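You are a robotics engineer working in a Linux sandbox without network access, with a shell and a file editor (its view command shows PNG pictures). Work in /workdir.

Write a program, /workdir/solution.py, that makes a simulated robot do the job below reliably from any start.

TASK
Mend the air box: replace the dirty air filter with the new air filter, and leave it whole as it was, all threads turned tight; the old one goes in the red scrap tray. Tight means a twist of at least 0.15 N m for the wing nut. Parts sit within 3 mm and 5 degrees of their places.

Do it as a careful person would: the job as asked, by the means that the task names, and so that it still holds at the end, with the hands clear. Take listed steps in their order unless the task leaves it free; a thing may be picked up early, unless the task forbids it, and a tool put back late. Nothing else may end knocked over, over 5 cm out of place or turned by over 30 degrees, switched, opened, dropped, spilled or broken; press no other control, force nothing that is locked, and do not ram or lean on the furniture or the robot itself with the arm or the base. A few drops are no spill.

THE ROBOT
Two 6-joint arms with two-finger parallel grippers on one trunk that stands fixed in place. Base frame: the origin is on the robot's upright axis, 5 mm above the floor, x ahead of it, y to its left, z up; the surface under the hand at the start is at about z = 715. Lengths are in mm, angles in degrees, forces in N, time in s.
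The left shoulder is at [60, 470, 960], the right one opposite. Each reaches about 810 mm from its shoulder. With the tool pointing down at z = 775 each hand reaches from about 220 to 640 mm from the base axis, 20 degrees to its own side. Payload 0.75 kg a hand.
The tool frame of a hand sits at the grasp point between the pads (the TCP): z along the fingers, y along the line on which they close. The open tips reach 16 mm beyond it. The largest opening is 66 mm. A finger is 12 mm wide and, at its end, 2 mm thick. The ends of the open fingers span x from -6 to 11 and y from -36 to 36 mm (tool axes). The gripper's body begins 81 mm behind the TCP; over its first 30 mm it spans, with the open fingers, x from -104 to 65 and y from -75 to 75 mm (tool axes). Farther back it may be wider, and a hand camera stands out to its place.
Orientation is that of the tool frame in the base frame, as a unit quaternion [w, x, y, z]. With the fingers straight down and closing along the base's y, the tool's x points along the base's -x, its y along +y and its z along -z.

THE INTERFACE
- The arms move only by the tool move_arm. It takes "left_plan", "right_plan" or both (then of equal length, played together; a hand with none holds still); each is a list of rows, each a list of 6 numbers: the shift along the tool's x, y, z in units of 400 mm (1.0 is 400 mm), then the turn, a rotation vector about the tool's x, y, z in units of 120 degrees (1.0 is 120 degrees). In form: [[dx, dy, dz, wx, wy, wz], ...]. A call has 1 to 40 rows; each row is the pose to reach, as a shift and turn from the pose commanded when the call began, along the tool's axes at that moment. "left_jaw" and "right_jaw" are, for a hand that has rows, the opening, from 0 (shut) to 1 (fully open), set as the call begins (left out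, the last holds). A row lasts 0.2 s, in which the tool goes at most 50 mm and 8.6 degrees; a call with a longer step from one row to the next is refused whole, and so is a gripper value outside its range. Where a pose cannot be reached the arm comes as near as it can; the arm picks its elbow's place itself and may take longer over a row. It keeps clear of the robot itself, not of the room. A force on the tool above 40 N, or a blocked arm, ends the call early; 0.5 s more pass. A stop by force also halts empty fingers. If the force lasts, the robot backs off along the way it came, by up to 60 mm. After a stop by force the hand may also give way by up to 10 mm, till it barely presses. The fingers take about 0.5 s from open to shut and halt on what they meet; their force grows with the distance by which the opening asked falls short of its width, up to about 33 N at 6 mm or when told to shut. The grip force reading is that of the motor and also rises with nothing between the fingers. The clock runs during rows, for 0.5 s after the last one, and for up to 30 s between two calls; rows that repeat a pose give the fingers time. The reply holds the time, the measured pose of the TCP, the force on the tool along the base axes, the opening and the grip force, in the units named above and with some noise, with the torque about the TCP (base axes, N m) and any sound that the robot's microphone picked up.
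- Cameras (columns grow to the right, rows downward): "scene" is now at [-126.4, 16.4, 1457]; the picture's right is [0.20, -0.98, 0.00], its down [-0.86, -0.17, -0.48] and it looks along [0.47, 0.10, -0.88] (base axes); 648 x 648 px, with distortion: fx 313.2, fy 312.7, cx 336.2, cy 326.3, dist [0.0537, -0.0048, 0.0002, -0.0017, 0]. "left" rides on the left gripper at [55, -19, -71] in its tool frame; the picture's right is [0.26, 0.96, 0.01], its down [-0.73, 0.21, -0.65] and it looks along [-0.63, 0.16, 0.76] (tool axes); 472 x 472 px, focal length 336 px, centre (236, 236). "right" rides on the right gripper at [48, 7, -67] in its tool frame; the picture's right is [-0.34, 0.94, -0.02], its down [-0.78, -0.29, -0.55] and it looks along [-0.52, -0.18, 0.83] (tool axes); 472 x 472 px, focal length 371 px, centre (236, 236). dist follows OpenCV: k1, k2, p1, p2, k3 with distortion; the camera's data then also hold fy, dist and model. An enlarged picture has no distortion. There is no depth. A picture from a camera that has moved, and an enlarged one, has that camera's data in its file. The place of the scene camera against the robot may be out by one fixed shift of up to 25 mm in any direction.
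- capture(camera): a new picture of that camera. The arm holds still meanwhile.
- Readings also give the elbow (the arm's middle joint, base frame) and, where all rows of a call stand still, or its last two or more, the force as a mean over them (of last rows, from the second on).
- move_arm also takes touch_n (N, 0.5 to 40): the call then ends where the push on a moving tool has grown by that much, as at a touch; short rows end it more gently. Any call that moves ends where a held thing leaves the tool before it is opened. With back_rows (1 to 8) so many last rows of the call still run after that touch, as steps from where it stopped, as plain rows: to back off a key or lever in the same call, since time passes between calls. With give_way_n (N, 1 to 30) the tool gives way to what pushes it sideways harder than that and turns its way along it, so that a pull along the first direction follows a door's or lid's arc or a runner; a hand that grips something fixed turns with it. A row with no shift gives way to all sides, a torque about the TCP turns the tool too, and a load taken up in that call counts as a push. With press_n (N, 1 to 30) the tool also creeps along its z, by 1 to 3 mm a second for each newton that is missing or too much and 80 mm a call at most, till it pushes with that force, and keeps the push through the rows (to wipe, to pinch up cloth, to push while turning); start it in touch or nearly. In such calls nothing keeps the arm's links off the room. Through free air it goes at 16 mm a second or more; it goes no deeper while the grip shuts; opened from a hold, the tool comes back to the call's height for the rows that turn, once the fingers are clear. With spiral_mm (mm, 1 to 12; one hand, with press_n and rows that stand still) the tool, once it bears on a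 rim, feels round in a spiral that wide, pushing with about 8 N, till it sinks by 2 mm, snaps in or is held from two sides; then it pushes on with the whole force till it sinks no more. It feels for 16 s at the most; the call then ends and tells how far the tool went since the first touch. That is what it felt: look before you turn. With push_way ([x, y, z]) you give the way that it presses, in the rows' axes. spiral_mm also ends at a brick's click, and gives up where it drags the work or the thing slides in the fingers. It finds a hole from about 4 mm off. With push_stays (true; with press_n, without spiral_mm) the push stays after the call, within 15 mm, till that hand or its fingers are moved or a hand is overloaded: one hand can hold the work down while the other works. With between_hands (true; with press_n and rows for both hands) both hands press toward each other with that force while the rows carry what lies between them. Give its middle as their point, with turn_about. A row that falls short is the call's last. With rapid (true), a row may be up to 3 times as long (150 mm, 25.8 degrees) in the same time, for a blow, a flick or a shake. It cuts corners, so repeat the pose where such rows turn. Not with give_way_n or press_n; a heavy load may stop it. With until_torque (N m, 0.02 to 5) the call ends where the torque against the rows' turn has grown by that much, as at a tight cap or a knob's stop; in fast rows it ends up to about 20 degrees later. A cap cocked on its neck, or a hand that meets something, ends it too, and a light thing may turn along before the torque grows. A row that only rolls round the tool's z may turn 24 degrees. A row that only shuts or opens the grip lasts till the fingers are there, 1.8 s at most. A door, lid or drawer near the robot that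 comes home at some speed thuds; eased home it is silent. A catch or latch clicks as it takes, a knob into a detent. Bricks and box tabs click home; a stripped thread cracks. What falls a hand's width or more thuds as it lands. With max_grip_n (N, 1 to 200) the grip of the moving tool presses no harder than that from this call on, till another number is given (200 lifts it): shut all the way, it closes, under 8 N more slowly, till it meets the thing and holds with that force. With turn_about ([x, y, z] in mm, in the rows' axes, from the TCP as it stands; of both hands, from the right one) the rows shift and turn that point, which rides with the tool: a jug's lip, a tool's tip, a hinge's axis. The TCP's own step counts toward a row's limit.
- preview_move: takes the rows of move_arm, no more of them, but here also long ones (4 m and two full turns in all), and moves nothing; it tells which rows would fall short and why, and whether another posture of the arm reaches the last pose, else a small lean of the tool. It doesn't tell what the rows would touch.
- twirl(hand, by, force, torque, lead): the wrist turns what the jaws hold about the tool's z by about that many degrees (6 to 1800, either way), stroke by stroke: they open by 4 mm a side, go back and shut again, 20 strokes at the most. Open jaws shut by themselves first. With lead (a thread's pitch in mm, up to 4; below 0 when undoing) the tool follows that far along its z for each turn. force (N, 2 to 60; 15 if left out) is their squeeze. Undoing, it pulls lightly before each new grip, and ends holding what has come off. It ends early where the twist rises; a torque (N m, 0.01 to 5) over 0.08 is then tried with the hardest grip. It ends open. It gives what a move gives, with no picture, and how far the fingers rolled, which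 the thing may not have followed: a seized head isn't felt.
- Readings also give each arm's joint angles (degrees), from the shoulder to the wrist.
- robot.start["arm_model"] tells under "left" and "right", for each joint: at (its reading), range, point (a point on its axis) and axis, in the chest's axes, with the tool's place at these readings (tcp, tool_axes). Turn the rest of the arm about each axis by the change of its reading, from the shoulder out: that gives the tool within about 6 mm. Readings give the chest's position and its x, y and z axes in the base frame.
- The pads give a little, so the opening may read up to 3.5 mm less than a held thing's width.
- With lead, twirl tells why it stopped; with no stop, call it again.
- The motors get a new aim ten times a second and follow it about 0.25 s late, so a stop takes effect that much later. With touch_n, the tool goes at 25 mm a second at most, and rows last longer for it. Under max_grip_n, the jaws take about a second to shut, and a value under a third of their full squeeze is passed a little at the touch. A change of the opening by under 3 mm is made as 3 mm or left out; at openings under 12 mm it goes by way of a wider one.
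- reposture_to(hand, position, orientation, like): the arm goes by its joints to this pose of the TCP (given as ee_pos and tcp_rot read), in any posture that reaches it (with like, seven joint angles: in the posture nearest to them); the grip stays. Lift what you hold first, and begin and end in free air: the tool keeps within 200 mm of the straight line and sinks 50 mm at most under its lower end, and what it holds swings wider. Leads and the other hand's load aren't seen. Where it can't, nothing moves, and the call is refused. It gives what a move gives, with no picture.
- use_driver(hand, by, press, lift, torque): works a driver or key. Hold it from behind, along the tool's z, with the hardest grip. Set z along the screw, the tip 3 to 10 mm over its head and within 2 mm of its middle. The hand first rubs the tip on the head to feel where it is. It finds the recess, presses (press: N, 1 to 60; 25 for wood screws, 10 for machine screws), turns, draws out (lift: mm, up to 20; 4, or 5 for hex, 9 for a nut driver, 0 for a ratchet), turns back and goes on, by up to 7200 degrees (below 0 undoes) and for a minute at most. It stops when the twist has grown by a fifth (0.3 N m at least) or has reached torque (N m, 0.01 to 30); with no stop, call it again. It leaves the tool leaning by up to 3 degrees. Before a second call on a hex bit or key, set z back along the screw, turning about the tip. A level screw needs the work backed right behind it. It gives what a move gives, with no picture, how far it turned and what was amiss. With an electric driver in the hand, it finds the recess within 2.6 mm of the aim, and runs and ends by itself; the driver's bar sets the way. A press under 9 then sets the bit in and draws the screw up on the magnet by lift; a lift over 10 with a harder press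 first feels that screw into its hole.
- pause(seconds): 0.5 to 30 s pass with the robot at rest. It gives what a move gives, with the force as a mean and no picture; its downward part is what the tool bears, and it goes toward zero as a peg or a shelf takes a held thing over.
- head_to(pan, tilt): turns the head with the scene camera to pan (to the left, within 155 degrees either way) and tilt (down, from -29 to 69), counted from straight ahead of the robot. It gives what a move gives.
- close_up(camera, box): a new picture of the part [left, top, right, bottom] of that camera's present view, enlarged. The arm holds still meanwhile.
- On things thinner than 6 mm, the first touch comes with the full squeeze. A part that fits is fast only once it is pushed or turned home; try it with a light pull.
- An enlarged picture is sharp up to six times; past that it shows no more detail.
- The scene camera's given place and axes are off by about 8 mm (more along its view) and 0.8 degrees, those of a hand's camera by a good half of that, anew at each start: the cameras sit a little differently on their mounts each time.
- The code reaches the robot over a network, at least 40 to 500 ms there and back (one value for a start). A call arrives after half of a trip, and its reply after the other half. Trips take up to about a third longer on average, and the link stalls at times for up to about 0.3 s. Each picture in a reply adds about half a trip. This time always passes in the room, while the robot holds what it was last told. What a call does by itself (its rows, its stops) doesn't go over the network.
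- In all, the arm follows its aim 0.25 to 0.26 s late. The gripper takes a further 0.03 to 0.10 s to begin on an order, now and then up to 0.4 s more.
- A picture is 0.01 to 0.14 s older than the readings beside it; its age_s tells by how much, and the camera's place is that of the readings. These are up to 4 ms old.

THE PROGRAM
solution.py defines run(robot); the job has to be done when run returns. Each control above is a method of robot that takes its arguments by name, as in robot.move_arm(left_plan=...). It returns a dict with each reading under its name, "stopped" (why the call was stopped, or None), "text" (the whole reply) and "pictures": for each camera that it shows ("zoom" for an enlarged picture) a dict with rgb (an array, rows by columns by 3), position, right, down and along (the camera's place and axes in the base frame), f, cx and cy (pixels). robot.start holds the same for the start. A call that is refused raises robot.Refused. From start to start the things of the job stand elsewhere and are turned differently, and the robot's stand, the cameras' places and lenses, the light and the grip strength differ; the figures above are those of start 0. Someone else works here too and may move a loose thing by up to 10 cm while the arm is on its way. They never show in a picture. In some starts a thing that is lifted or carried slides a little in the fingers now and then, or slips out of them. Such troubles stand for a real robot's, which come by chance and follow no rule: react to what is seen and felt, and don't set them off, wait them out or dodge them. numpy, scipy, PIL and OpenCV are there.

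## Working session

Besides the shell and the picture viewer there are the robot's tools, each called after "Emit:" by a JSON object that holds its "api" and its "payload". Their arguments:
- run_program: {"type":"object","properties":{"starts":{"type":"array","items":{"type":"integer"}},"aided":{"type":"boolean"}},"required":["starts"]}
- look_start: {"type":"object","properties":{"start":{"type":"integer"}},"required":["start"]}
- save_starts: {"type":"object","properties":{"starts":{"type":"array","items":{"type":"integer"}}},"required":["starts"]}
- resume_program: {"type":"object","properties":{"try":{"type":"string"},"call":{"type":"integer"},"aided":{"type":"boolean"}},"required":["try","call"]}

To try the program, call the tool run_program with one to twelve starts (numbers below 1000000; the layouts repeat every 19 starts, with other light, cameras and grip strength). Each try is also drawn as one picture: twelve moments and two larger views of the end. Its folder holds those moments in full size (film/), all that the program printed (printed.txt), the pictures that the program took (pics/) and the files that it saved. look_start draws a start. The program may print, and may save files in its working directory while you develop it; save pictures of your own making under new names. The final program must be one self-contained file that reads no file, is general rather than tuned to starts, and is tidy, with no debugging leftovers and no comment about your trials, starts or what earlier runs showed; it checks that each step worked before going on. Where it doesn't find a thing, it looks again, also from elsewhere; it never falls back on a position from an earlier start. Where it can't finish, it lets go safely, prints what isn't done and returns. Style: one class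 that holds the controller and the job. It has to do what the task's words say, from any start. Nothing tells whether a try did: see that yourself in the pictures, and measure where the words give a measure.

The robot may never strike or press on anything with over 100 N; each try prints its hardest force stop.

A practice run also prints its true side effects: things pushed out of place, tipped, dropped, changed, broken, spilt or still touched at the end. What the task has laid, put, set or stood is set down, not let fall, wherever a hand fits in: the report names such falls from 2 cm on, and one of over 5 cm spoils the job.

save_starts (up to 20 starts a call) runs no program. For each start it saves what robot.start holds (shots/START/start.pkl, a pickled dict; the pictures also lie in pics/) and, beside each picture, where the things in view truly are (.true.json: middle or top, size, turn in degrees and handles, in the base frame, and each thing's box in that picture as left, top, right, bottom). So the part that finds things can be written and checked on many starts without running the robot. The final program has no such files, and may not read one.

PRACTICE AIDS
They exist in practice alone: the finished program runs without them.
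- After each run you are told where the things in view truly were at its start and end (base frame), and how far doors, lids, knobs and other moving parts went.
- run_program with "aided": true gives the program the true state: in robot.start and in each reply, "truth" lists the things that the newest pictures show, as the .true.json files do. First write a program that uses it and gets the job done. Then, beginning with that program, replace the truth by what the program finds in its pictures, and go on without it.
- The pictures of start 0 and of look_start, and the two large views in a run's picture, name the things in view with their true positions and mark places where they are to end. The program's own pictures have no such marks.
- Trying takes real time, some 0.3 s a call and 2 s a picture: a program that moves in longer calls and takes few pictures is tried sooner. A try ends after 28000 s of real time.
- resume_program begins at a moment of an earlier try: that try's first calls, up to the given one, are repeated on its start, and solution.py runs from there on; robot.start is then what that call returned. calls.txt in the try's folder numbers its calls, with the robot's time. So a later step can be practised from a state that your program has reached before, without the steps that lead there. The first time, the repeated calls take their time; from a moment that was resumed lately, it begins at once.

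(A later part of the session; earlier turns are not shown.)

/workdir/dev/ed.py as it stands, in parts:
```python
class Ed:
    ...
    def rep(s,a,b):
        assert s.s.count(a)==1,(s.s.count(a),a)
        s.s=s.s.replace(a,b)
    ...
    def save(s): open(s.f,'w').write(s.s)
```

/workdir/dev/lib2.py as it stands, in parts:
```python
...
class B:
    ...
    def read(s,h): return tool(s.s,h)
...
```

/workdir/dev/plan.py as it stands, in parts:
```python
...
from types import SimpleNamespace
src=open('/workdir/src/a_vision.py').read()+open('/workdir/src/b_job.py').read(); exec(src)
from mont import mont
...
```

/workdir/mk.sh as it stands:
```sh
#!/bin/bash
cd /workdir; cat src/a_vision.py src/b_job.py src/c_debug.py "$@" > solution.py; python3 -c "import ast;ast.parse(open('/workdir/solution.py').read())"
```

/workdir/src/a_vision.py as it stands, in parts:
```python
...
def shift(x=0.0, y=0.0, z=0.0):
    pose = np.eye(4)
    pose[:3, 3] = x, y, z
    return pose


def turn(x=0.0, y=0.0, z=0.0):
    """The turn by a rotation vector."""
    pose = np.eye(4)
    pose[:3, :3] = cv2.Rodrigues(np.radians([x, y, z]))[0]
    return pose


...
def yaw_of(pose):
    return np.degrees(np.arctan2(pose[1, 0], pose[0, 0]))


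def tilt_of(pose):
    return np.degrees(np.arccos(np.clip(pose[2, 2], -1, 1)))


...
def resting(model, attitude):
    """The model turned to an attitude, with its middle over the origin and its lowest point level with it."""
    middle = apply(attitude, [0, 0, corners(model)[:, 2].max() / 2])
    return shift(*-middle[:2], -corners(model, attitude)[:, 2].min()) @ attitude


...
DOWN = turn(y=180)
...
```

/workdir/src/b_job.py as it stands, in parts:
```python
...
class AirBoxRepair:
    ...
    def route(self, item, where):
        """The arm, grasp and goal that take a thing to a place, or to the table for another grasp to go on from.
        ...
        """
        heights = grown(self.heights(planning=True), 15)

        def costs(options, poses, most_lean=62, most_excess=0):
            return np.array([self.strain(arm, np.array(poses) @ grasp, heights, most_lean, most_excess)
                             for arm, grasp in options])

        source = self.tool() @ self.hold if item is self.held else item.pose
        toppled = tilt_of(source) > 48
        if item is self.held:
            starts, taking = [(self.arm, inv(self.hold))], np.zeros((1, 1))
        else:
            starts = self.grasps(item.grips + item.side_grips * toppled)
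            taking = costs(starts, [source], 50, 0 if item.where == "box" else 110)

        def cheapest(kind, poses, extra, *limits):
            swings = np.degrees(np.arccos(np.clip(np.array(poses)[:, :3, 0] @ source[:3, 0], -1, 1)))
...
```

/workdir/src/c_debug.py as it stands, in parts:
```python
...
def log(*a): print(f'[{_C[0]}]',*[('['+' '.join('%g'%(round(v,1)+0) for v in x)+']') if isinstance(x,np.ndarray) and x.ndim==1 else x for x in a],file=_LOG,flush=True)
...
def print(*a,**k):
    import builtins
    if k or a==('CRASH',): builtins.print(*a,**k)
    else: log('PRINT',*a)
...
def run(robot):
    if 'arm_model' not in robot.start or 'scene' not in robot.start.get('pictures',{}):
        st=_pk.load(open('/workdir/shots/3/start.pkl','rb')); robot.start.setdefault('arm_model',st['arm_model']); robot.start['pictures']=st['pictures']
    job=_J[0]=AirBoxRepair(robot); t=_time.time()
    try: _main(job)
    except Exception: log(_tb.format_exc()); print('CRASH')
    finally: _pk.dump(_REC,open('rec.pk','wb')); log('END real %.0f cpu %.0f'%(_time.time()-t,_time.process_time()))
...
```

```bash
cd /workdir; tail -22 runs/022_start7/log.txt | cut -c1-170
```

```text
    ~~~~~~~~~^^^^^^^^^^^^^^^^^^^^^^^^
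  File "solution.py", line 1528, in g
    try: r=f(self,*a,**k)
           ~^^^^^^^^^^^^^
  File "solution.py", line 1447, in persist
    if step(*arguments):
       ~~~~^^^^^^^^^^^^
  File "solution.py", line 1528, in g
    try: r=f(self,*a,**k)
           ~^^^^^^^^^^^^^
  File "solution.py", line 1250, in transfer
    arm, grasp, goal, kind = self.route(item, where)
                             ~~~~~~~~~~^^^^^^^^^^^^^
  File "solution.py", line 1528, in g
    try: r=f(self,*a,**k)
           ~^^^^^^^^^^^^^
  File "solution.py", line 1033, in route
    starts = self.grasps(item.grips + item.side_grips * toppled)
                                      ~~~~~~~~~~~~~~~~^~~~~~~~~
TypeError: can't multiply sequence by non-int of type 'numpy.bool'

[10] END real 33 cpu 1
```

```bash
cd /workdir/dev; python3 - <<'E'
from ed import Ed
e=Ed('b_job.py')
e.rep('toppled = tilt_of(source) > 48','toppled = bool(tilt_of(source) > 48)')
e.save()
e=Ed('c_debug.py')
e.rep("log(_tb.format_exc());","log(''.join(l for l in _tb.format_exc().splitlines(True) if not set(l.strip())<=set('~^') and ', in g' not in l and 'r=f(self' not in l));")
e.save()
E
cat > off.py <<'E'
import pickle,sys,time,numpy as np
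exec(open('/workdir/src/a_vision.py').read()+open('/workdir/src/b_job.py').read())
np.set_printoptions(precision=1,suppress=True,linewidth=200)
def v4(T): return np.r_[T[:3,3],yaw_of(T),tilt_of(T)]
def load(run,n):
    k=int(run.split('start')[1]); s=AirBoxRepair(SimpleNamespace(start=pickle.load(open(f'/workdir/shots/{k if k<38 else k%19}/start.pkl','rb'))))
    st=pickle.load(open(f'/workdir/runs/{run}/state_{n}.pk','rb'))
    for a,b in zip(s.arms,st['arms']): a.bias,a.skew,a.mount,a.shoulder=b.bias,b.skew,b.mount,b.shoulder
    for a,b in zip(s.things,st['things']): a.pose,a.where,a.spot=b.pose,b.where,b.spot
    s.table,s.tall,s.drawn=st['table'],st['tall'],st['drawn']; return s
def show(s,it,where):
    t=time.time()
    try: a,g,goal,kind=s.route(it,where); print(it.name,where,a.name,'lean %.0f -> %.0f'%(tilt_of(it.pose@g@DOWN),tilt_of(goal@g@DOWN)),v4(it.pose),v4(goal),kind,'%.1fs'%(time.time()-t)); return goal
    except RuntimeError as e: print(e,v4(it.pose))
if __name__=='__main__':
    s=load('018_start7',433)
    show(s,s.new,'box'); show(s,s.cover,'box'); show(s,s.nuts[0],'box')
    for run,n in (('018_start7',433),('018_start2',408)):
      s=load(run,n)
      for it,t in ((s.nuts[0],122),(s.nuts[1],122),(s.new,90)):
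        p0=shift(*it.pose[:2,3],s.box.pose[2,3]) if it.where!='box' else shift(410,-220,s.box.pose[2,3])
        for yaw in (0,90,180,270):
            it.pose=p0@turn(z=yaw)@resting(it.model,turn(t)); it.where='astray'
            g=show(s,it,'box')
            if g is not None and tilt_of(g)>60: it.pose=g; print('   ',end=''); show(s,it,'box')
E
python3 off.py
```

```text
new filter box right lean 0 -> 0 [ 438.  -314.6  714.3  -15.1    0. ] [399.6 -70.  728.7   3.7   0. ] box 0.0s
cover box right lean 0 -> 0 [ 402.8 -198.   714.3   -0.     0. ] [399.6 -70.  754.7   3.7   0. ] box 0.0s
first wing nut box right lean 0 -> 0 [ 540.3 -199.7  714.1  -90.1    0. ] [463.5 -65.9 800.7 -86.3   0. ] box 0.0s
first wing nut box right lean 12 -> 20 [ 540.3 -192.5  724.9    0.   122. ] [ 535.8 -142.7  721.5   30.    90. ] astray 1.2s
   first wing nut box right lean 30 -> 30 [ 535.8 -142.7  721.5   30.    90. ] [ 548.9 -245.9  717.9   15.    30. ] astray 0.6s
first wing nut box right lean 12 -> 20 [ 533.2 -199.7  724.9   90.   122. ] [ 310.  -388.4  721.5  180.    90. ] astray 1.2s
   first wing nut box right lean 30 -> 30 [ 310.  -388.4  721.5  180.    90. ] [ 350.  -395.8  717.9    0.    30. ] astray 0.6s
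first wing nut box right lean 22 -> 10 [ 540.3 -206.8  724.9  180.   122. ] [ 310.  -388.4  721.5  180.    90. ] astray 1.2s
   first wing nut box right lean 30 -> 30 [ 310.  -388.4  721.5  180.    90. ] [ 350.  -395.8  717.9    0.    30. ] astray 0.6s
first wing nut box right lean 12 -> 20 [ 547.5 -199.7  724.9  -90.   122. ] [ 535.8 -162.7  721.5   30.    90. ] astray 1.3s
   first wing nut box right lean 30 -> 30 [ 535.8 -162.7  721.5   30.    90. ] [ 548.9 -245.9  717.9   15.    30. ] astray 1.0s
second wing nut box right lean 12 -> 20 [ 311.  -303.   724.9    0.   122. ] [ 310.  -291.6  721.5    0.    90. ] astray 1.3s
   second wing nut box right lean 30 -> 30 [ 310.  -291.6  721.5    0.    90. ] [ 350.  -395.8  717.9    0.    30. ] astray 0.8s
second wing nut box right lean 12 -> 20 [ 303.9 -310.1  724.9   90.   122. ] [ 310.  -301.6  721.5    0.    90. ] astray 1.9s
   second wing nut box right lean 30 -> 30 [ 310.  -301.6  721.5    0.    90. ] [ 350.  -395.8  717.9    0.    30. ] astray 1.3s
second wing nut box right lean 12 -> 20 [ 311.  -317.3  724.9  180.   122. ] [ 310.  -378.4  721.5  180.    90. ] astray 1.3s
   second wing nut box right lean 30 -> 30 [ 310.  -378.4  721.5  180.    90. ] [ 350.  -395.8  717.9    0.    30. ] astray 0.9s
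second wing nut box right lean 12 -> 20 [ 318.2 -310.1  724.9  -90.   122. ] [ 310.  -291.6  721.5    0.    90. ] astray 1.7s
   second wing nut box right lean 30 -> 30 [ 310.  -291.6  721.5    0.    90. ] [ 350.  -395.8  717.9    0.    30. ] astray 0.6s
new filter box right lean 0 -> 0 [ 438.  -287.   738.2    0.    90. ] [ 373.8 -386.1  738.2  -30.    90. ] astray 0.2s
   new filter box right lean 0 -> 0 [ 373.8 -386.1  738.2  -30.    90. ] [ 373.8 -386.1  738.2  -30.    90. ] astray 0.3s
new filter box right lean 0 -> 0 [ 410.4 -314.6  738.2   90.    90. ] [ 282.4 -350.   738.2   90.    90. ] astray 0.3s
   new filter box right lean 0 -> 0 [ 282.4 -350.   738.2   90.    90. ] [ 272.4 -350.   738.2   90.    90. ] astray 0.3s
new filter box right lean 0 -> 0 [ 438.  -342.2  738.2  180.    90. ] [ 346.2 -433.9  738.2  150.    90. ] astray 0.2s
   new filter box right lean 0 -> 0 [ 346.2 -433.9  738.2  150.    90. ] [ 346.2 -433.9  738.2  150.    90. ] astray 0.1s
new filter box right lean 0 -> 0 [ 465.6 -314.6  738.2  -90.    90. ] [ 337.6 -350.   738.2  -90.    90. ] astray 0.1s
   new filter box right lean 0 -> 0 [ 337.6 -350.   738.2  -90.    90. ] [ 337.6 -350.   738.2  -90.    90. ] astray 0.1s
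first wing nut box left lean 12 -> 20 [421.5 106.4 731.3   0.  122. ] [405.8  82.7 727.9 150.   90. ] astray 1.2s
   first wing nut box left lean 30 -> 30 [405.8  82.7 727.9 150.   90. ] [446.3 127.9 724.3 120.   30. ] astray 0.6s
first wing nut box left lean 12 -> 20 [414.3  99.2 731.3  90.  122. ] [405.8  82.7 727.9 150.   90. ] astray 1.4s
   first wing nut box left lean 30 -> 30 [405.8  82.7 727.9 150.   90. ] [446.3 127.9 724.3 120.   30. ] astray 0.7s
first wing nut box left lean 12 -> 20 [421.5  92.1 731.3 180.  122. ] [330.  411.6 727.9 180.   90. ] astray 1.6s
   first wing nut box left lean 20 -> 40 [330.  411.6 727.9 180.   90. ] [330.  455.8 724.3 180.   30. ] astray 1.0s
first wing nut box left lean 12 -> 20 [428.7  99.2 731.3 -90.  122. ] [405.8  82.7 727.9 150.   90. ] astray 1.6s
   first wing nut box left lean 30 -> 30 [405.8  82.7 727.9 150.   90. ] [446.3 127.9 724.3 120.   30. ] astray 0.7s
second wing nut box right lean 12 -> 20 [ 300.7 -191.1  731.3    0.   122. ] [ 320.  -321.6  727.9    0.    90. ] astray 1.4s
   second wing nut box right lean 30 -> 30 [ 320.  -321.6  727.9    0.    90. ] [ 300.  -285.8  724.3    0.    30. ] astray 1.2s
second wing nut box right lean 12 -> 20 [ 293.6 -198.3  731.3   90.   122. ] [ 320.  -321.6  727.9    0.    90. ] astray 2.7s
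   second wing nut box right lean 30 -> 30 [ 320.  -321.6  727.9    0.    90. ] [ 300.  -285.8  724.3    0.    30. ] astray 0.8s
second wing nut box right lean 12 -> 20 [ 300.7 -205.5  731.3  180.   122. ] [ 332.2 -358.2  727.9 -165.    90. ] astray 1.8s
   second wing nut box right lean 20 -> 40 [ 332.2 -358.2  727.9 -165.    90. ] [ 323.  -313.   724.3 -135.    30. ] astray 0.9s
second wing nut box right lean 12 -> 20 [ 307.9 -198.3  731.3  -90.   122. ] [ 332.2 -321.8  727.9  -15.    90. ] astray 1.4s
   second wing nut box right lean 30 -> 30 [ 332.2 -321.8  727.9  -15.    90. ] [ 300.  -285.8  724.3    0.    30. ] astray 0.7s
new filter box right lean 0 -> 0 [ 410.  -192.4  744.6    0.    90. ] [ 272.4 -200.   744.6   90.    90. ] astray 0.1s
   new filter box right lean 0 -> 0 [ 272.4 -200.   744.6   90.    90. ] [ 272.4 -200.   744.6   90.    90. ] astray 0.1s
new filter box right lean 0 -> 0 [ 382.4 -220.   744.6   90.    90. ] [ 272.4 -220.   744.6   90.    90. ] astray 0.1s
   new filter box right lean 0 -> 0 [ 272.4 -220.   744.6   90.    90. ] [ 272.4 -220.   744.6   90.    90. ] astray 0.1s
new filter box right lean 0 -> 0 [ 410.  -247.6  744.6  180.    90. ] [ 320.  -407.6  744.6  180.    90. ] astray 0.1s
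   new filter box right lean 0 -> 0 [ 320.  -407.6  744.6  180.    90. ] [ 320.  -407.6  744.6  180.    90. ] astray 0.1s
new filter box right lean 0 -> 0 [ 437.6 -220.   744.6  -90.    90. ] [ 327.6 -210.   744.6  -90.    90. ] astray 0.1s
   new filter box right lean 0 -> 0 [ 327.6 -210.   744.6  -90.    90. ] [ 327.6 -210.   744.6  -90.    90. ] astray 0.1s
```

```bash
cd /workdir && wc -l src/* && cat src/a_vision.py
```

```text
  418 src/a_vision.py
 1068 src/b_job.py
   95 src/c_debug.py
 1581 total
"""Replace the air filter of an air box with two soft arms.

Things are known by their shape: a model is a list of convex parts whose outlines are matched to
edges in the pictures. Poses are 4x4 matrices in the base frame, in mm; angles are in degrees.
"""
import itertools
from types import SimpleNamespace

import cv2
import numpy as np
from numpy.linalg import inv, norm
from scipy.spatial.transform import Rotation


# ---------------------------------------------------------------- geometry

def shift(x=0.0, y=0.0, z=0.0):
    pose = np.eye(4)
    pose[:3, 3] = x, y, z
    return pose


def turn(x=0.0, y=0.0, z=0.0):
    """The turn by a rotation vector."""
    pose = np.eye(4)
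    pose[:3, :3] = cv2.Rodrigues(np.radians([x, y, z]))[0]
    return pose


def frame(position, axes):
    pose = shift(*position)
    pose[:3, :3] = Rotation.from_matrix(np.asarray(axes)[:3, :3]).as_matrix()
    return pose


def apply(pose, points):
    return np.asarray(points, float) @ pose[:3, :3].T + pose[:3, 3]


def turn_of(pose):
    return Rotation.from_matrix(pose[:3, :3]).as_rotvec(degrees=True)


def yaw_of(pose):
    return np.degrees(np.arctan2(pose[1, 0], pose[0, 0]))


def tilt_of(pose):
    return np.degrees(np.arccos(np.clip(pose[2, 2], -1, 1)))


def level(pose):
    return shift(*pose[:3, 3]) @ turn(z=yaw_of(pose))


def nudged(pose, change, pivot=None):
    """The pose shifted by change[:3] and turned by change[3:] about a pivot, all in base axes."""
    pivot = pose[:3, 3] if pivot is None else pivot
    return shift(*(pivot + change[:3])) @ turn(*change[3:]) @ shift(*-pivot) @ pose


def blend(first, second, part):
    return nudged(first, part * np.r_[second[:3, 3] - first[:3, 3], turn_of(second @ inv(first))])


def apart(first, second):
    """The level distance between two poses."""
    return norm(first[:2, 3] - second[:2, 3])


def wrap(angle, period=360):
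    return (angle + period / 2) % period - period / 2


# ---------------------------------------------------------------- shapes

LIGHT, DARK, BLUE, YELLOW, RED, CONTRAST = range(6)


def prism(half_length, half_width, radius, bottom, top, x=0.0):
    """Corner points of an upright prism over a rounded rectangle."""
    angles = np.radians((np.arange(4)[:, None] * 90 + np.linspace(0.01, 89.99, 7)).ravel())
    rays = np.c_[np.cos(angles), np.sin(angles)]
    ring = np.sign(rays) * [half_length - radius, half_width - radius] + radius * rays + [x, 0]
    return np.array([[*point, z] for z in (bottom, top) for point in ring])


def wing(side):
    profile = ((5.9, 1.0), (11.1, 3.1), (15.4, 10.8), (14.5, 16.9), (9.2, 16.9), (5.3, 8.1))
    return np.array([[side * x, y, z] for x, z in profile for y in (-1.4, 1.4)])


def fingers(opening):
    """Both fingers in the tool frame: their ends have outlines, the rest only hides."""
    def piece(side, *cuts):
        return np.array([[x, side * (opening / 2 + y), z] for z, xs, ys in cuts for x in xs for y in ys])

    tip, neck = (16, (0.3, 10), (0, 1.5)), (-8, (-7.6, 15.3), (1.9, 11.3))
    collar, root = (-7, (-9, 17), (0, 13)), (-60, (-30, 20), (0, 55))
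    return [part for side in (1, -1)
            for part in ((piece(side, tip, neck), DARK, 0), (piece(side, collar, root), None, 1))]


def placed(model, pose, cue=True):
    """The model moved to a pose; without cue it only hides what lies behind it."""
    return [(apply(pose, points), look if cue else None, layer) for points, look, layer in model]


def corners(model, pose=np.eye(4)):
    return apply(pose, np.vstack([part[0] for part in model]))


def resting(model, attitude):
    """The model turned to an attitude, with its middle over the origin and its lowest point level with it."""
    middle = apply(attitude, [0, 0, corners(model)[:, 2].max() / 2])
    return shift(*-middle[:2], -corners(model, attitude)[:, 2].min()) @ attitude


# A part is (corner points, how it stands out from what is behind it, layer).
# It hides the outlines of the other parts up to its own layer.
BASE = [(prism(109.7, 59.5, 1, 0, 10), BLUE, 0), (prism(82, 43, 12.5, 10, 40), None, 1)]
INSIDE = [(prism(78.8, 39.6, 9, 40, 40), DARK, 1.5), (prism(14.5, 14.5, 14.5, 14, 14), DARK, 2)]
FILTER = [(prism(45.8, 23.5, 23.5, 0, 5), RED, 3), (prism(43, 21, 21, 5, 50), None, 3),
          (prism(45.8, 23.5, 23.5, 50.2, 55.2), RED, 4)]
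COVER = [(prism(82, 43, 12.5, 0, 40), None, 5), (prism(82, 42.8, 12.5, 40, 40), CONTRAST, 6),
         (prism(14.9, 14.9, 14.9, 40, 66), DARK, 10), (prism(11.3, 11.3, 11.3, 66, 66), DARK, 11)]
HOLES = [(prism(4.1, 4.1, 4.1, 40, 40, x), DARK, 7) for x in (-64, 64)]
STUD = [(np.vstack([prism(3, 3, 3, 3, 10), prism(2, 2, 2, 11, 11)]), CONTRAST, 8),
        (prism(3.5, 3.5, 3.5, 1, 2.5), None, 8)]
NUT = [(prism(6.8, 6.8, 6.8, 0.2, 8.4), YELLOW, 9), (wing(1), YELLOW, 9), (wing(-1), YELLOW, 9)]
LUMP = [(prism(7, 7, 7, 1, 11), YELLOW, 0)]  # a nut that lies any way up
TRAY = [(np.vstack([prism(76, 56, 10, 0, 0), prism(79.3, 59.3, 10, 33, 35)]), RED, 0)]
DECK = [(prism(86, 600, 1, 835, 835, 86), None, 0)]  # the robot's own, in the base frame
PALM = [(prism(30, 78, 5, -115, -75), None, 0), (prism(87, 38, 10, -260, -70, -18), None, 0)]


# ---------------------------------------------------------------- vision

def picture(data, camera, whole=None):
    """A picture with one plane for each way in which a part can stand out; whole is what it enlarges."""
    colours = cv2.split(cv2.GaussianBlur(np.float32(data["rgb"]), (0, 0), 1.0))
    red, green, blue = colours
    total = red + green + blue + 30
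    light = np.log(total)
    glare = np.clip(3.3 * cv2.morphologyEx(light, cv2.MORPH_TOPHAT, np.ones((21, 21))) - 0.33, 0, 1)
    glare *= np.clip((np.minimum(red, green) - 140) / 50, 0, 1)
    planes = [light, -light, 3 * (blue - red) / total, 2 * (red + green - 2 * blue) / total + 0.6 * glare,
              3 * (red - green) / total]
    axes = np.transpose([data["right"], data["down"], data["along"]])
    pic = SimpleNamespace(camera=camera, colours=colours, planes=planes, clear=np.ones_like(light), focal=data["f"],
                          centre=np.array([data["cx"], data["cy"]]) - 0.5, pose=frame(data["position"], axes), fix=np.eye(4))
    pic.whole = whole or pic
    scale = pic.focal / pic.whole.focal
    pic.clear = cv2.warpAffine(pic.whole.clear, np.c_[scale * np.eye(2), pic.centre - scale * pic.whole.centre],
                               light.shape[::-1], borderMode=cv2.BORDER_REPLICATE)
    return pic


def moved(pic, change):
    """The picture with its camera's pose corrected."""
    return SimpleNamespace(**{**vars(pic), "pose": change @ pic.pose, "fix": change @ pic.fix})


def project(pic, points):
    seen = apply(inv(pic.pose), points)
    return seen[..., :2] / np.maximum(seen[..., 2:], 1.0) * pic.focal + pic.centre


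def sample(plane, pixels):
    """Values of a plane at pixels of any shape; zero outside of the picture."""
    flat = np.float32(pixels).reshape(-1, 2)
    rows = np.resize(flat, (len(flat) // 1024 + 1, 1024, 2))
    return cv2.remap(plane, rows, None, cv2.INTER_LINEAR).ravel()[:len(flat)].reshape(pixels.shape[:-1])


def silhouette(pic, points):
    pixels = np.int32(np.clip(project(pic, points), -20000, 20000))
    return cv2.fillConvexPoly(np.zeros(pic.clear.shape, np.uint8), cv2.convexHull(pixels), 1) > 0


def hide(pic, model, pose):
    """Leave out of all matching what lies behind this model."""
    for points, _, _ in placed(model, pose):
        pic.clear[silhouette(pic, points)] = 0


def outline(model, eye, spacing):
    """Points on the visible outlines of a model, the outlines' directions there, and their cues."""
    facing = Rotation.align_vectors([[0, 0, 1]], [-eye / norm(eye)])[0].as_matrix()

    def flatten(points):
        rays = (points - eye) @ facing.T
        return np.float32(rays[:, :2] / np.maximum(rays[:, 2:], 1.0) * norm(eye))

    rings = [points[cv2.convexHull(flatten(points), returnPoints=False).ravel()] for points, _, _ in model]
    flats = [flatten(ring) for ring in rings]
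    found = []
    for ring, flat, (_, cue, layer) in zip(rings, flats, model):
        if cue is None:
            continue
        lengths = norm(np.roll(flat, -1, 0) - flat, axis=1)
        ends = np.cumsum(lengths)
        number = int((ends[-1] + 40) / spacing)
        marks = (np.arange(number) + 0.5) / number * ends[-1]
        side = np.searchsorted(ends, marks)
        ways = (np.roll(ring, -1, 0) - ring)[side]
        points = ring[side] + ways * (1 - (ends[side] - marks) / lengths[side])[:, None]
        covers = [other for other, part in zip(flats, model) if other is not flat and part[2] >= layer]
        keep = np.array([all(cv2.pointPolygonTest(other, spot.tolist(), True) < -0.7 for other in covers)
                         for spot in flatten(points)])
        found.append((points[keep], (ways / norm(ways, axis=1)[:, None])[keep], np.full(keep.sum(), cue)))
    return [np.concatenate(column) for column in zip(*found)]


def traced(pic, model, pose, spacing=3):
    """The outline at a pose: its points, their pixels, the outward normals there and the cues."""
    points, ways, cues = outline(model, apply(inv(pose), pic.pose[:3, 3]), spacing)
    pixels = project(pic, apply(pose, points))
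    along = project(pic, apply(pose, points + 0.1 * ways)) - pixels
    normals = along[:, ::-1] * [1, -1] / (norm(along, axis=1)[:, None] + 1e-9)
    return points, pixels, normals, cues


def steps(pic, cues, inside, outside):
    """How much more the inside pixels show each cue than the outside ones; cues go by the first axis."""
    result = np.zeros(inside.shape[:-1], np.float32)
    for cue in np.unique(cues):
        rises = [sample(pic.planes[plane], inside[cues == cue]) - sample(pic.planes[plane], outside[cues == cue])
                 for plane in ((LIGHT, RED) if cue == CONTRAST else (cue,))]
        result[cues == cue] = norm(rises, axis=0) if cue == CONTRAST else rises[0]
    return result


def nearest_edges(pic, model, pose, reach):
    """For each outline point in view: the best edge within reach, with its normal and weight."""
    points, pixels, normals, cues = traced(pic, model, pose)
    seen = sample(pic.clear, pixels - 4 * normals) * sample(pic.clear, pixels + 4 * normals) > 0.99
    points, pixels, normals, cues = points[seen], pixels[seen], normals[seen], cues[seen]
    if not seen.any():
        return points, pixels, normals, cues
    offsets = np.arange(-reach - 1, reach + 2)
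    across = normals[:, None, None]
    spots = pixels[:, None, None] + across * offsets[:, None, None] + across[..., ::-1] * [[-1, 1], [0, 0], [1, -1]]
    slope = norm([(sample(plane, spots - across) - sample(plane, spots + across)).mean(2) for plane in pic.colours],
                 axis=0)
    inside, outside = spots[:, 1:-1] - 3 * across, spots[:, 1:-1] + 3 * across
    middle = slope[:, 1:-1]
    strength = np.tanh(steps(pic, cues, inside, outside).mean(2) / 0.2) * np.clip((middle - 2) / 6, 0, 1)
    strength *= (middle >= slope[:, :-2]) & (middle > slope[:, 2:])
    strength *= (sample(pic.clear, inside) * sample(pic.clear, outside)).min(2) > 0.99
    best = (strength * middle ** 0.2 * np.exp(-0.5 * (offsets[1:-1] / reach) ** 2)).argmax(1)
    rows = np.arange(len(best))
    before, peak, after = (slope[rows, best + k] for k in range(3))
    offset = offsets[best + 1] + np.clip(0.5 * (before - after) / np.minimum(before - 2 * peak + after, -1e-6), -1, 1)
    return points, pixels + normals * offset[:, None], normals, np.clip(2.5 * strength[rows, best] - 0.25, 0, 1)


def fit(pics, model, guess, doubt, reaches=(8, 5, 3, 3)):
    """Refine a pose in one or more pictures; doubt is the guess's error in x, y, z and about them.

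    Returns the pose and the share of the outline in view that lies on an edge.
    """
    change, prior = np.zeros(6), np.diag(np.array(doubt, float) ** -2)
    for reach in reaches:
        found = [nearest_edges(pic, model, nudged(guess, change), reach) for pic in pics]
        weights = np.concatenate([each[3] for each in found])
        if len(weights) < 6:
            return guess, 0.0

        def misses(trial):
            pose = nudged(guess, trial)
            return np.concatenate([((project(pic, apply(pose, points)) - edges) * normals).sum(1)
                                   for pic, (points, edges, normals, _) in zip(pics, found)])

        for round_ in range(4):
            miss = misses(change)
            slopes = np.array([misses(change + 1e-3 * unit) - miss for unit in np.eye(6)]) / 1e-3
            spread = max(reach / (2 + round_), 1.0)
            trust = weights / (1 + (miss / spread) ** 2) ** 2 / spread ** 2
            change -= np.linalg.solve(slopes * trust @ slopes.T + prior, slopes @ (trust * miss) + prior @ change)
    expected = max(len(weights) + 2, sum(len(traced(pic, model, guess)[0]) for pic in pics) / 4)
    return nudged(guess, change), ((abs(misses(change)) < 1.8) * weights).sum() / expected


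def merits(pic, model, guess, shifts, step):
    """For each shift of a guess: how much of its outline shows its cues, and how much of it counts."""
    points, _, normals, cues = traced(pic, model, guess, 4 + 1.5 * step)
    points = apply(guess, points)
    pixels = project(pic, points[:, None] + shifts)
    gap = np.maximum(0.8 * step * pic.focal / norm(points - pic.pose[:3, 3], axis=1), 1.5)
    inside, outside = (pixels + sign * (normals * gap[:, None])[:, None] for sign in (-1, 1))
    seen = sample(pic.clear, inside) * sample(pic.clear, outside) > 0.99
    merit = np.tanh(steps(pic, cues, inside, outside) / 0.4) * np.where(cues == CONTRAST, 0.5, 1)[:, None]
    return (merit * seen).sum(0), seen.sum(0) + 0.2 * len(points)


def search(pics, model, guesses, span, step, keep=4):
    """The most likely few poses among the guesses shifted level by up to span."""
    line = np.arange(-(span // step), span // step + 1) * step
    shifts = np.array([[x, y, 0.0] for x in line for y in line])
    ranked = []
    for guess in guesses:
        scores = np.divide(*np.sum([merits(pic, model, guess, shifts, step) for pic in pics], axis=0))
        ranked += [(scores[k], shift(*shifts[k]) @ guess) for k in np.argsort(-scores)[:12 * keep]]
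    chosen = []
    for _, pose in sorted(ranked, key=lambda entry: -entry[0]):
        if all(norm((pose - other)[:3, 3]) > 2.5 * step or norm(turn_of(pose @ inv(other))) > 25 for other in chosen):
            chosen.append(pose)
            if len(chosen) == keep:
                break
    return chosen


def match(pics, model, guesses, span, step, doubt, keep=4):
    """The best fitting pose near the guesses, and its quality."""
    scale = pics[0].focal / norm(guesses[0][:3, 3] - pics[0].pose[:3, 3])
    reaches = [reach for reach in (20, 12) if reach < 3 * step * scale] + [8, 5, 3, 3]
    starts = guesses[:1] + search(pics, model, guesses, span, step, keep)
    return max((fit(pics, model, start, doubt, reaches) for start in starts), key=lambda result: result[1])


def turned(pose, most, step):
    """The pose itself and its turns about the upright, by up to most either way."""
    return [nudged(pose, np.r_[0, 0, 0, 0, 0, yaw]) for yaw in sorted(np.arange(-most, most + 1, step), key=abs)]


# ---------------------------------------------------------------- arm kinematics

DOWN = turn(y=180)
JOINTS = [0, 1, 3, 4, 5, 6]  # the third of the seven readings is no joint
TOOL_LENGTH = 199.7          # from the wrist to the TCP
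EASY_REACH, FULL_REACH = 590, 599  # from the shoulder to the wrist
ROLL_LIMIT = 170


def forward(arm, angles):
    """The tool's pose at these joint angles, and its Jacobian."""
    chain, axes, pivots = arm.chest, [], []
    for joint, angle in zip(JOINTS, angles):
        axis, pivot = np.array(arm.model["axis"][joint]), np.array(arm.model["point"][joint])
        axes.append(chain[:3, :3] @ axis)
        pivots.append(apply(chain, pivot))
        chain = chain @ shift(*pivot) @ turn(*(axis / norm(axis) * (angle - arm.model["at"][joint]))) @ shift(*-pivot)
    pose = chain @ arm.tip
    return pose, np.radians(np.c_[np.cross(axes, pose[:3, 3] - pivots), TOOL_LENGTH * np.array(axes)].T)


def backward(arm, pose, angles):
    """The joint angles for a pose, next to the given ones."""
    for _ in range(30):
        reached, jacobian = forward(arm, angles)
        miss = np.r_[(pose - reached)[:3, 3], TOOL_LENGTH * np.radians(turn_of(pose @ inv(reached)))]
        if norm(miss) < 0.01:
            break
        change = np.linalg.solve(jacobian.T @ jacobian + 1e-3 * np.eye(6), jacobian.T @ miss)
        angles = angles + change * min(1, 10 / abs(change).max())
    return angles


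def lag(arm, angles, ways):
    """Where weight and friction leave each joint against its aim, after moving down (-1) or up (1)."""
    upper, fore = np.sin(np.radians([angles[1] + 11.3, angles[1] + angles[2]])) - [0, 1]
    falling = arm.bias[0] + [-0.13, -1.59 - 1.67 * upper - 0.72 * fore, -0.8, -0.15, -0.24, -0.17]
    rising = arm.bias[1] + [0.13, 0.07 - 0.41 * upper - 0.12 * fore, 0.03, 0.16, 0.28, 0.13]
    return (falling + rising + ways * (rising - falling)) / 2


def lean_of(pose):
    """The smallest turn that takes the upright to the pose's z."""
    axis = np.cross([0, 0, 1], pose[:3, 2])
    return axis / (norm(axis) + 1e-12) * tilt_of(pose)


def stance(arm, pose):
    """A tool pose as the wrist's place from the shoulder, its bearing, the lean and the roll against the bearing."""
    wrist = apply(pose, [0, 0, -TOOL_LENGTH]) - arm.shoulder
    bearing, lean = np.degrees(np.arctan2(wrist[1], wrist[0])), lean_of(pose @ DOWN)
    return wrist, bearing, lean, wrap(yaw_of(turn(*-lean) @ pose @ DOWN) - bearing)


def within_reach(arm, pose, pivot=None):
    """The pose, leaned toward the shoulder about a pivot as far as the arm needs."""
    for _ in range(240):
        wrist = stance(arm, pose)[0]
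        if norm(wrist) <= FULL_REACH:
            break
        pose = nudged(pose, np.r_[0, 0, 0, wrist[1], -wrist[0], 0] * 0.25 / norm(wrist[:2]), pivot)
    return pose


def path(arm, start, goal, pace):
    """Poses on which the wrist goes straight and rolls the way that avoids its limit."""
    (wrist, bearing, lean, roll), (wrist_end, bearing_end, lean_end, roll_end) = stance(arm, start), stance(arm, goal)
    swing = wrap(bearing_end - bearing) + np.clip(roll_end, -ROLL_LIMIT - 3, ROLL_LIMIT + 3) - roll
    count = int(max(norm((goal - start)[:3, 3]) / pace, abs(swing) / 7, norm(lean_end - lean) / 3)) + 1
    return [shift(*(arm.shoulder + wrist + part * (wrist_end - wrist))) @ turn(*(lean + part * (lean_end - lean)))
            @ turn(z=bearing + roll + part * swing) @ DOWN @ shift(z=TOOL_LENGTH)
            for part in np.arange(1, count + 1) / count]


# ---------------------------------------------------------------- the table from above

CELL = 5
GRID = np.dstack(np.meshgrid(np.arange(0, 850, CELL), np.arange(-750, 750, CELL)))


def cells(points):
    return (np.asarray(points)[..., :2] - GRID[0, 0]) / CELL


def footprint(points):
    patch = np.zeros(GRID.shape[:2], np.uint8)
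    return cv2.fillConvexPoly(patch, cv2.convexHull(np.int32(cells(points).round())), 1) > 0


def grown(chart, margin):
    size = 2 * round(margin / CELL) + 1
    return cv2.dilate(np.float32(chart), cv2.getStructuringElement(cv2.MORPH_ELLIPSE, (size, size)))
```

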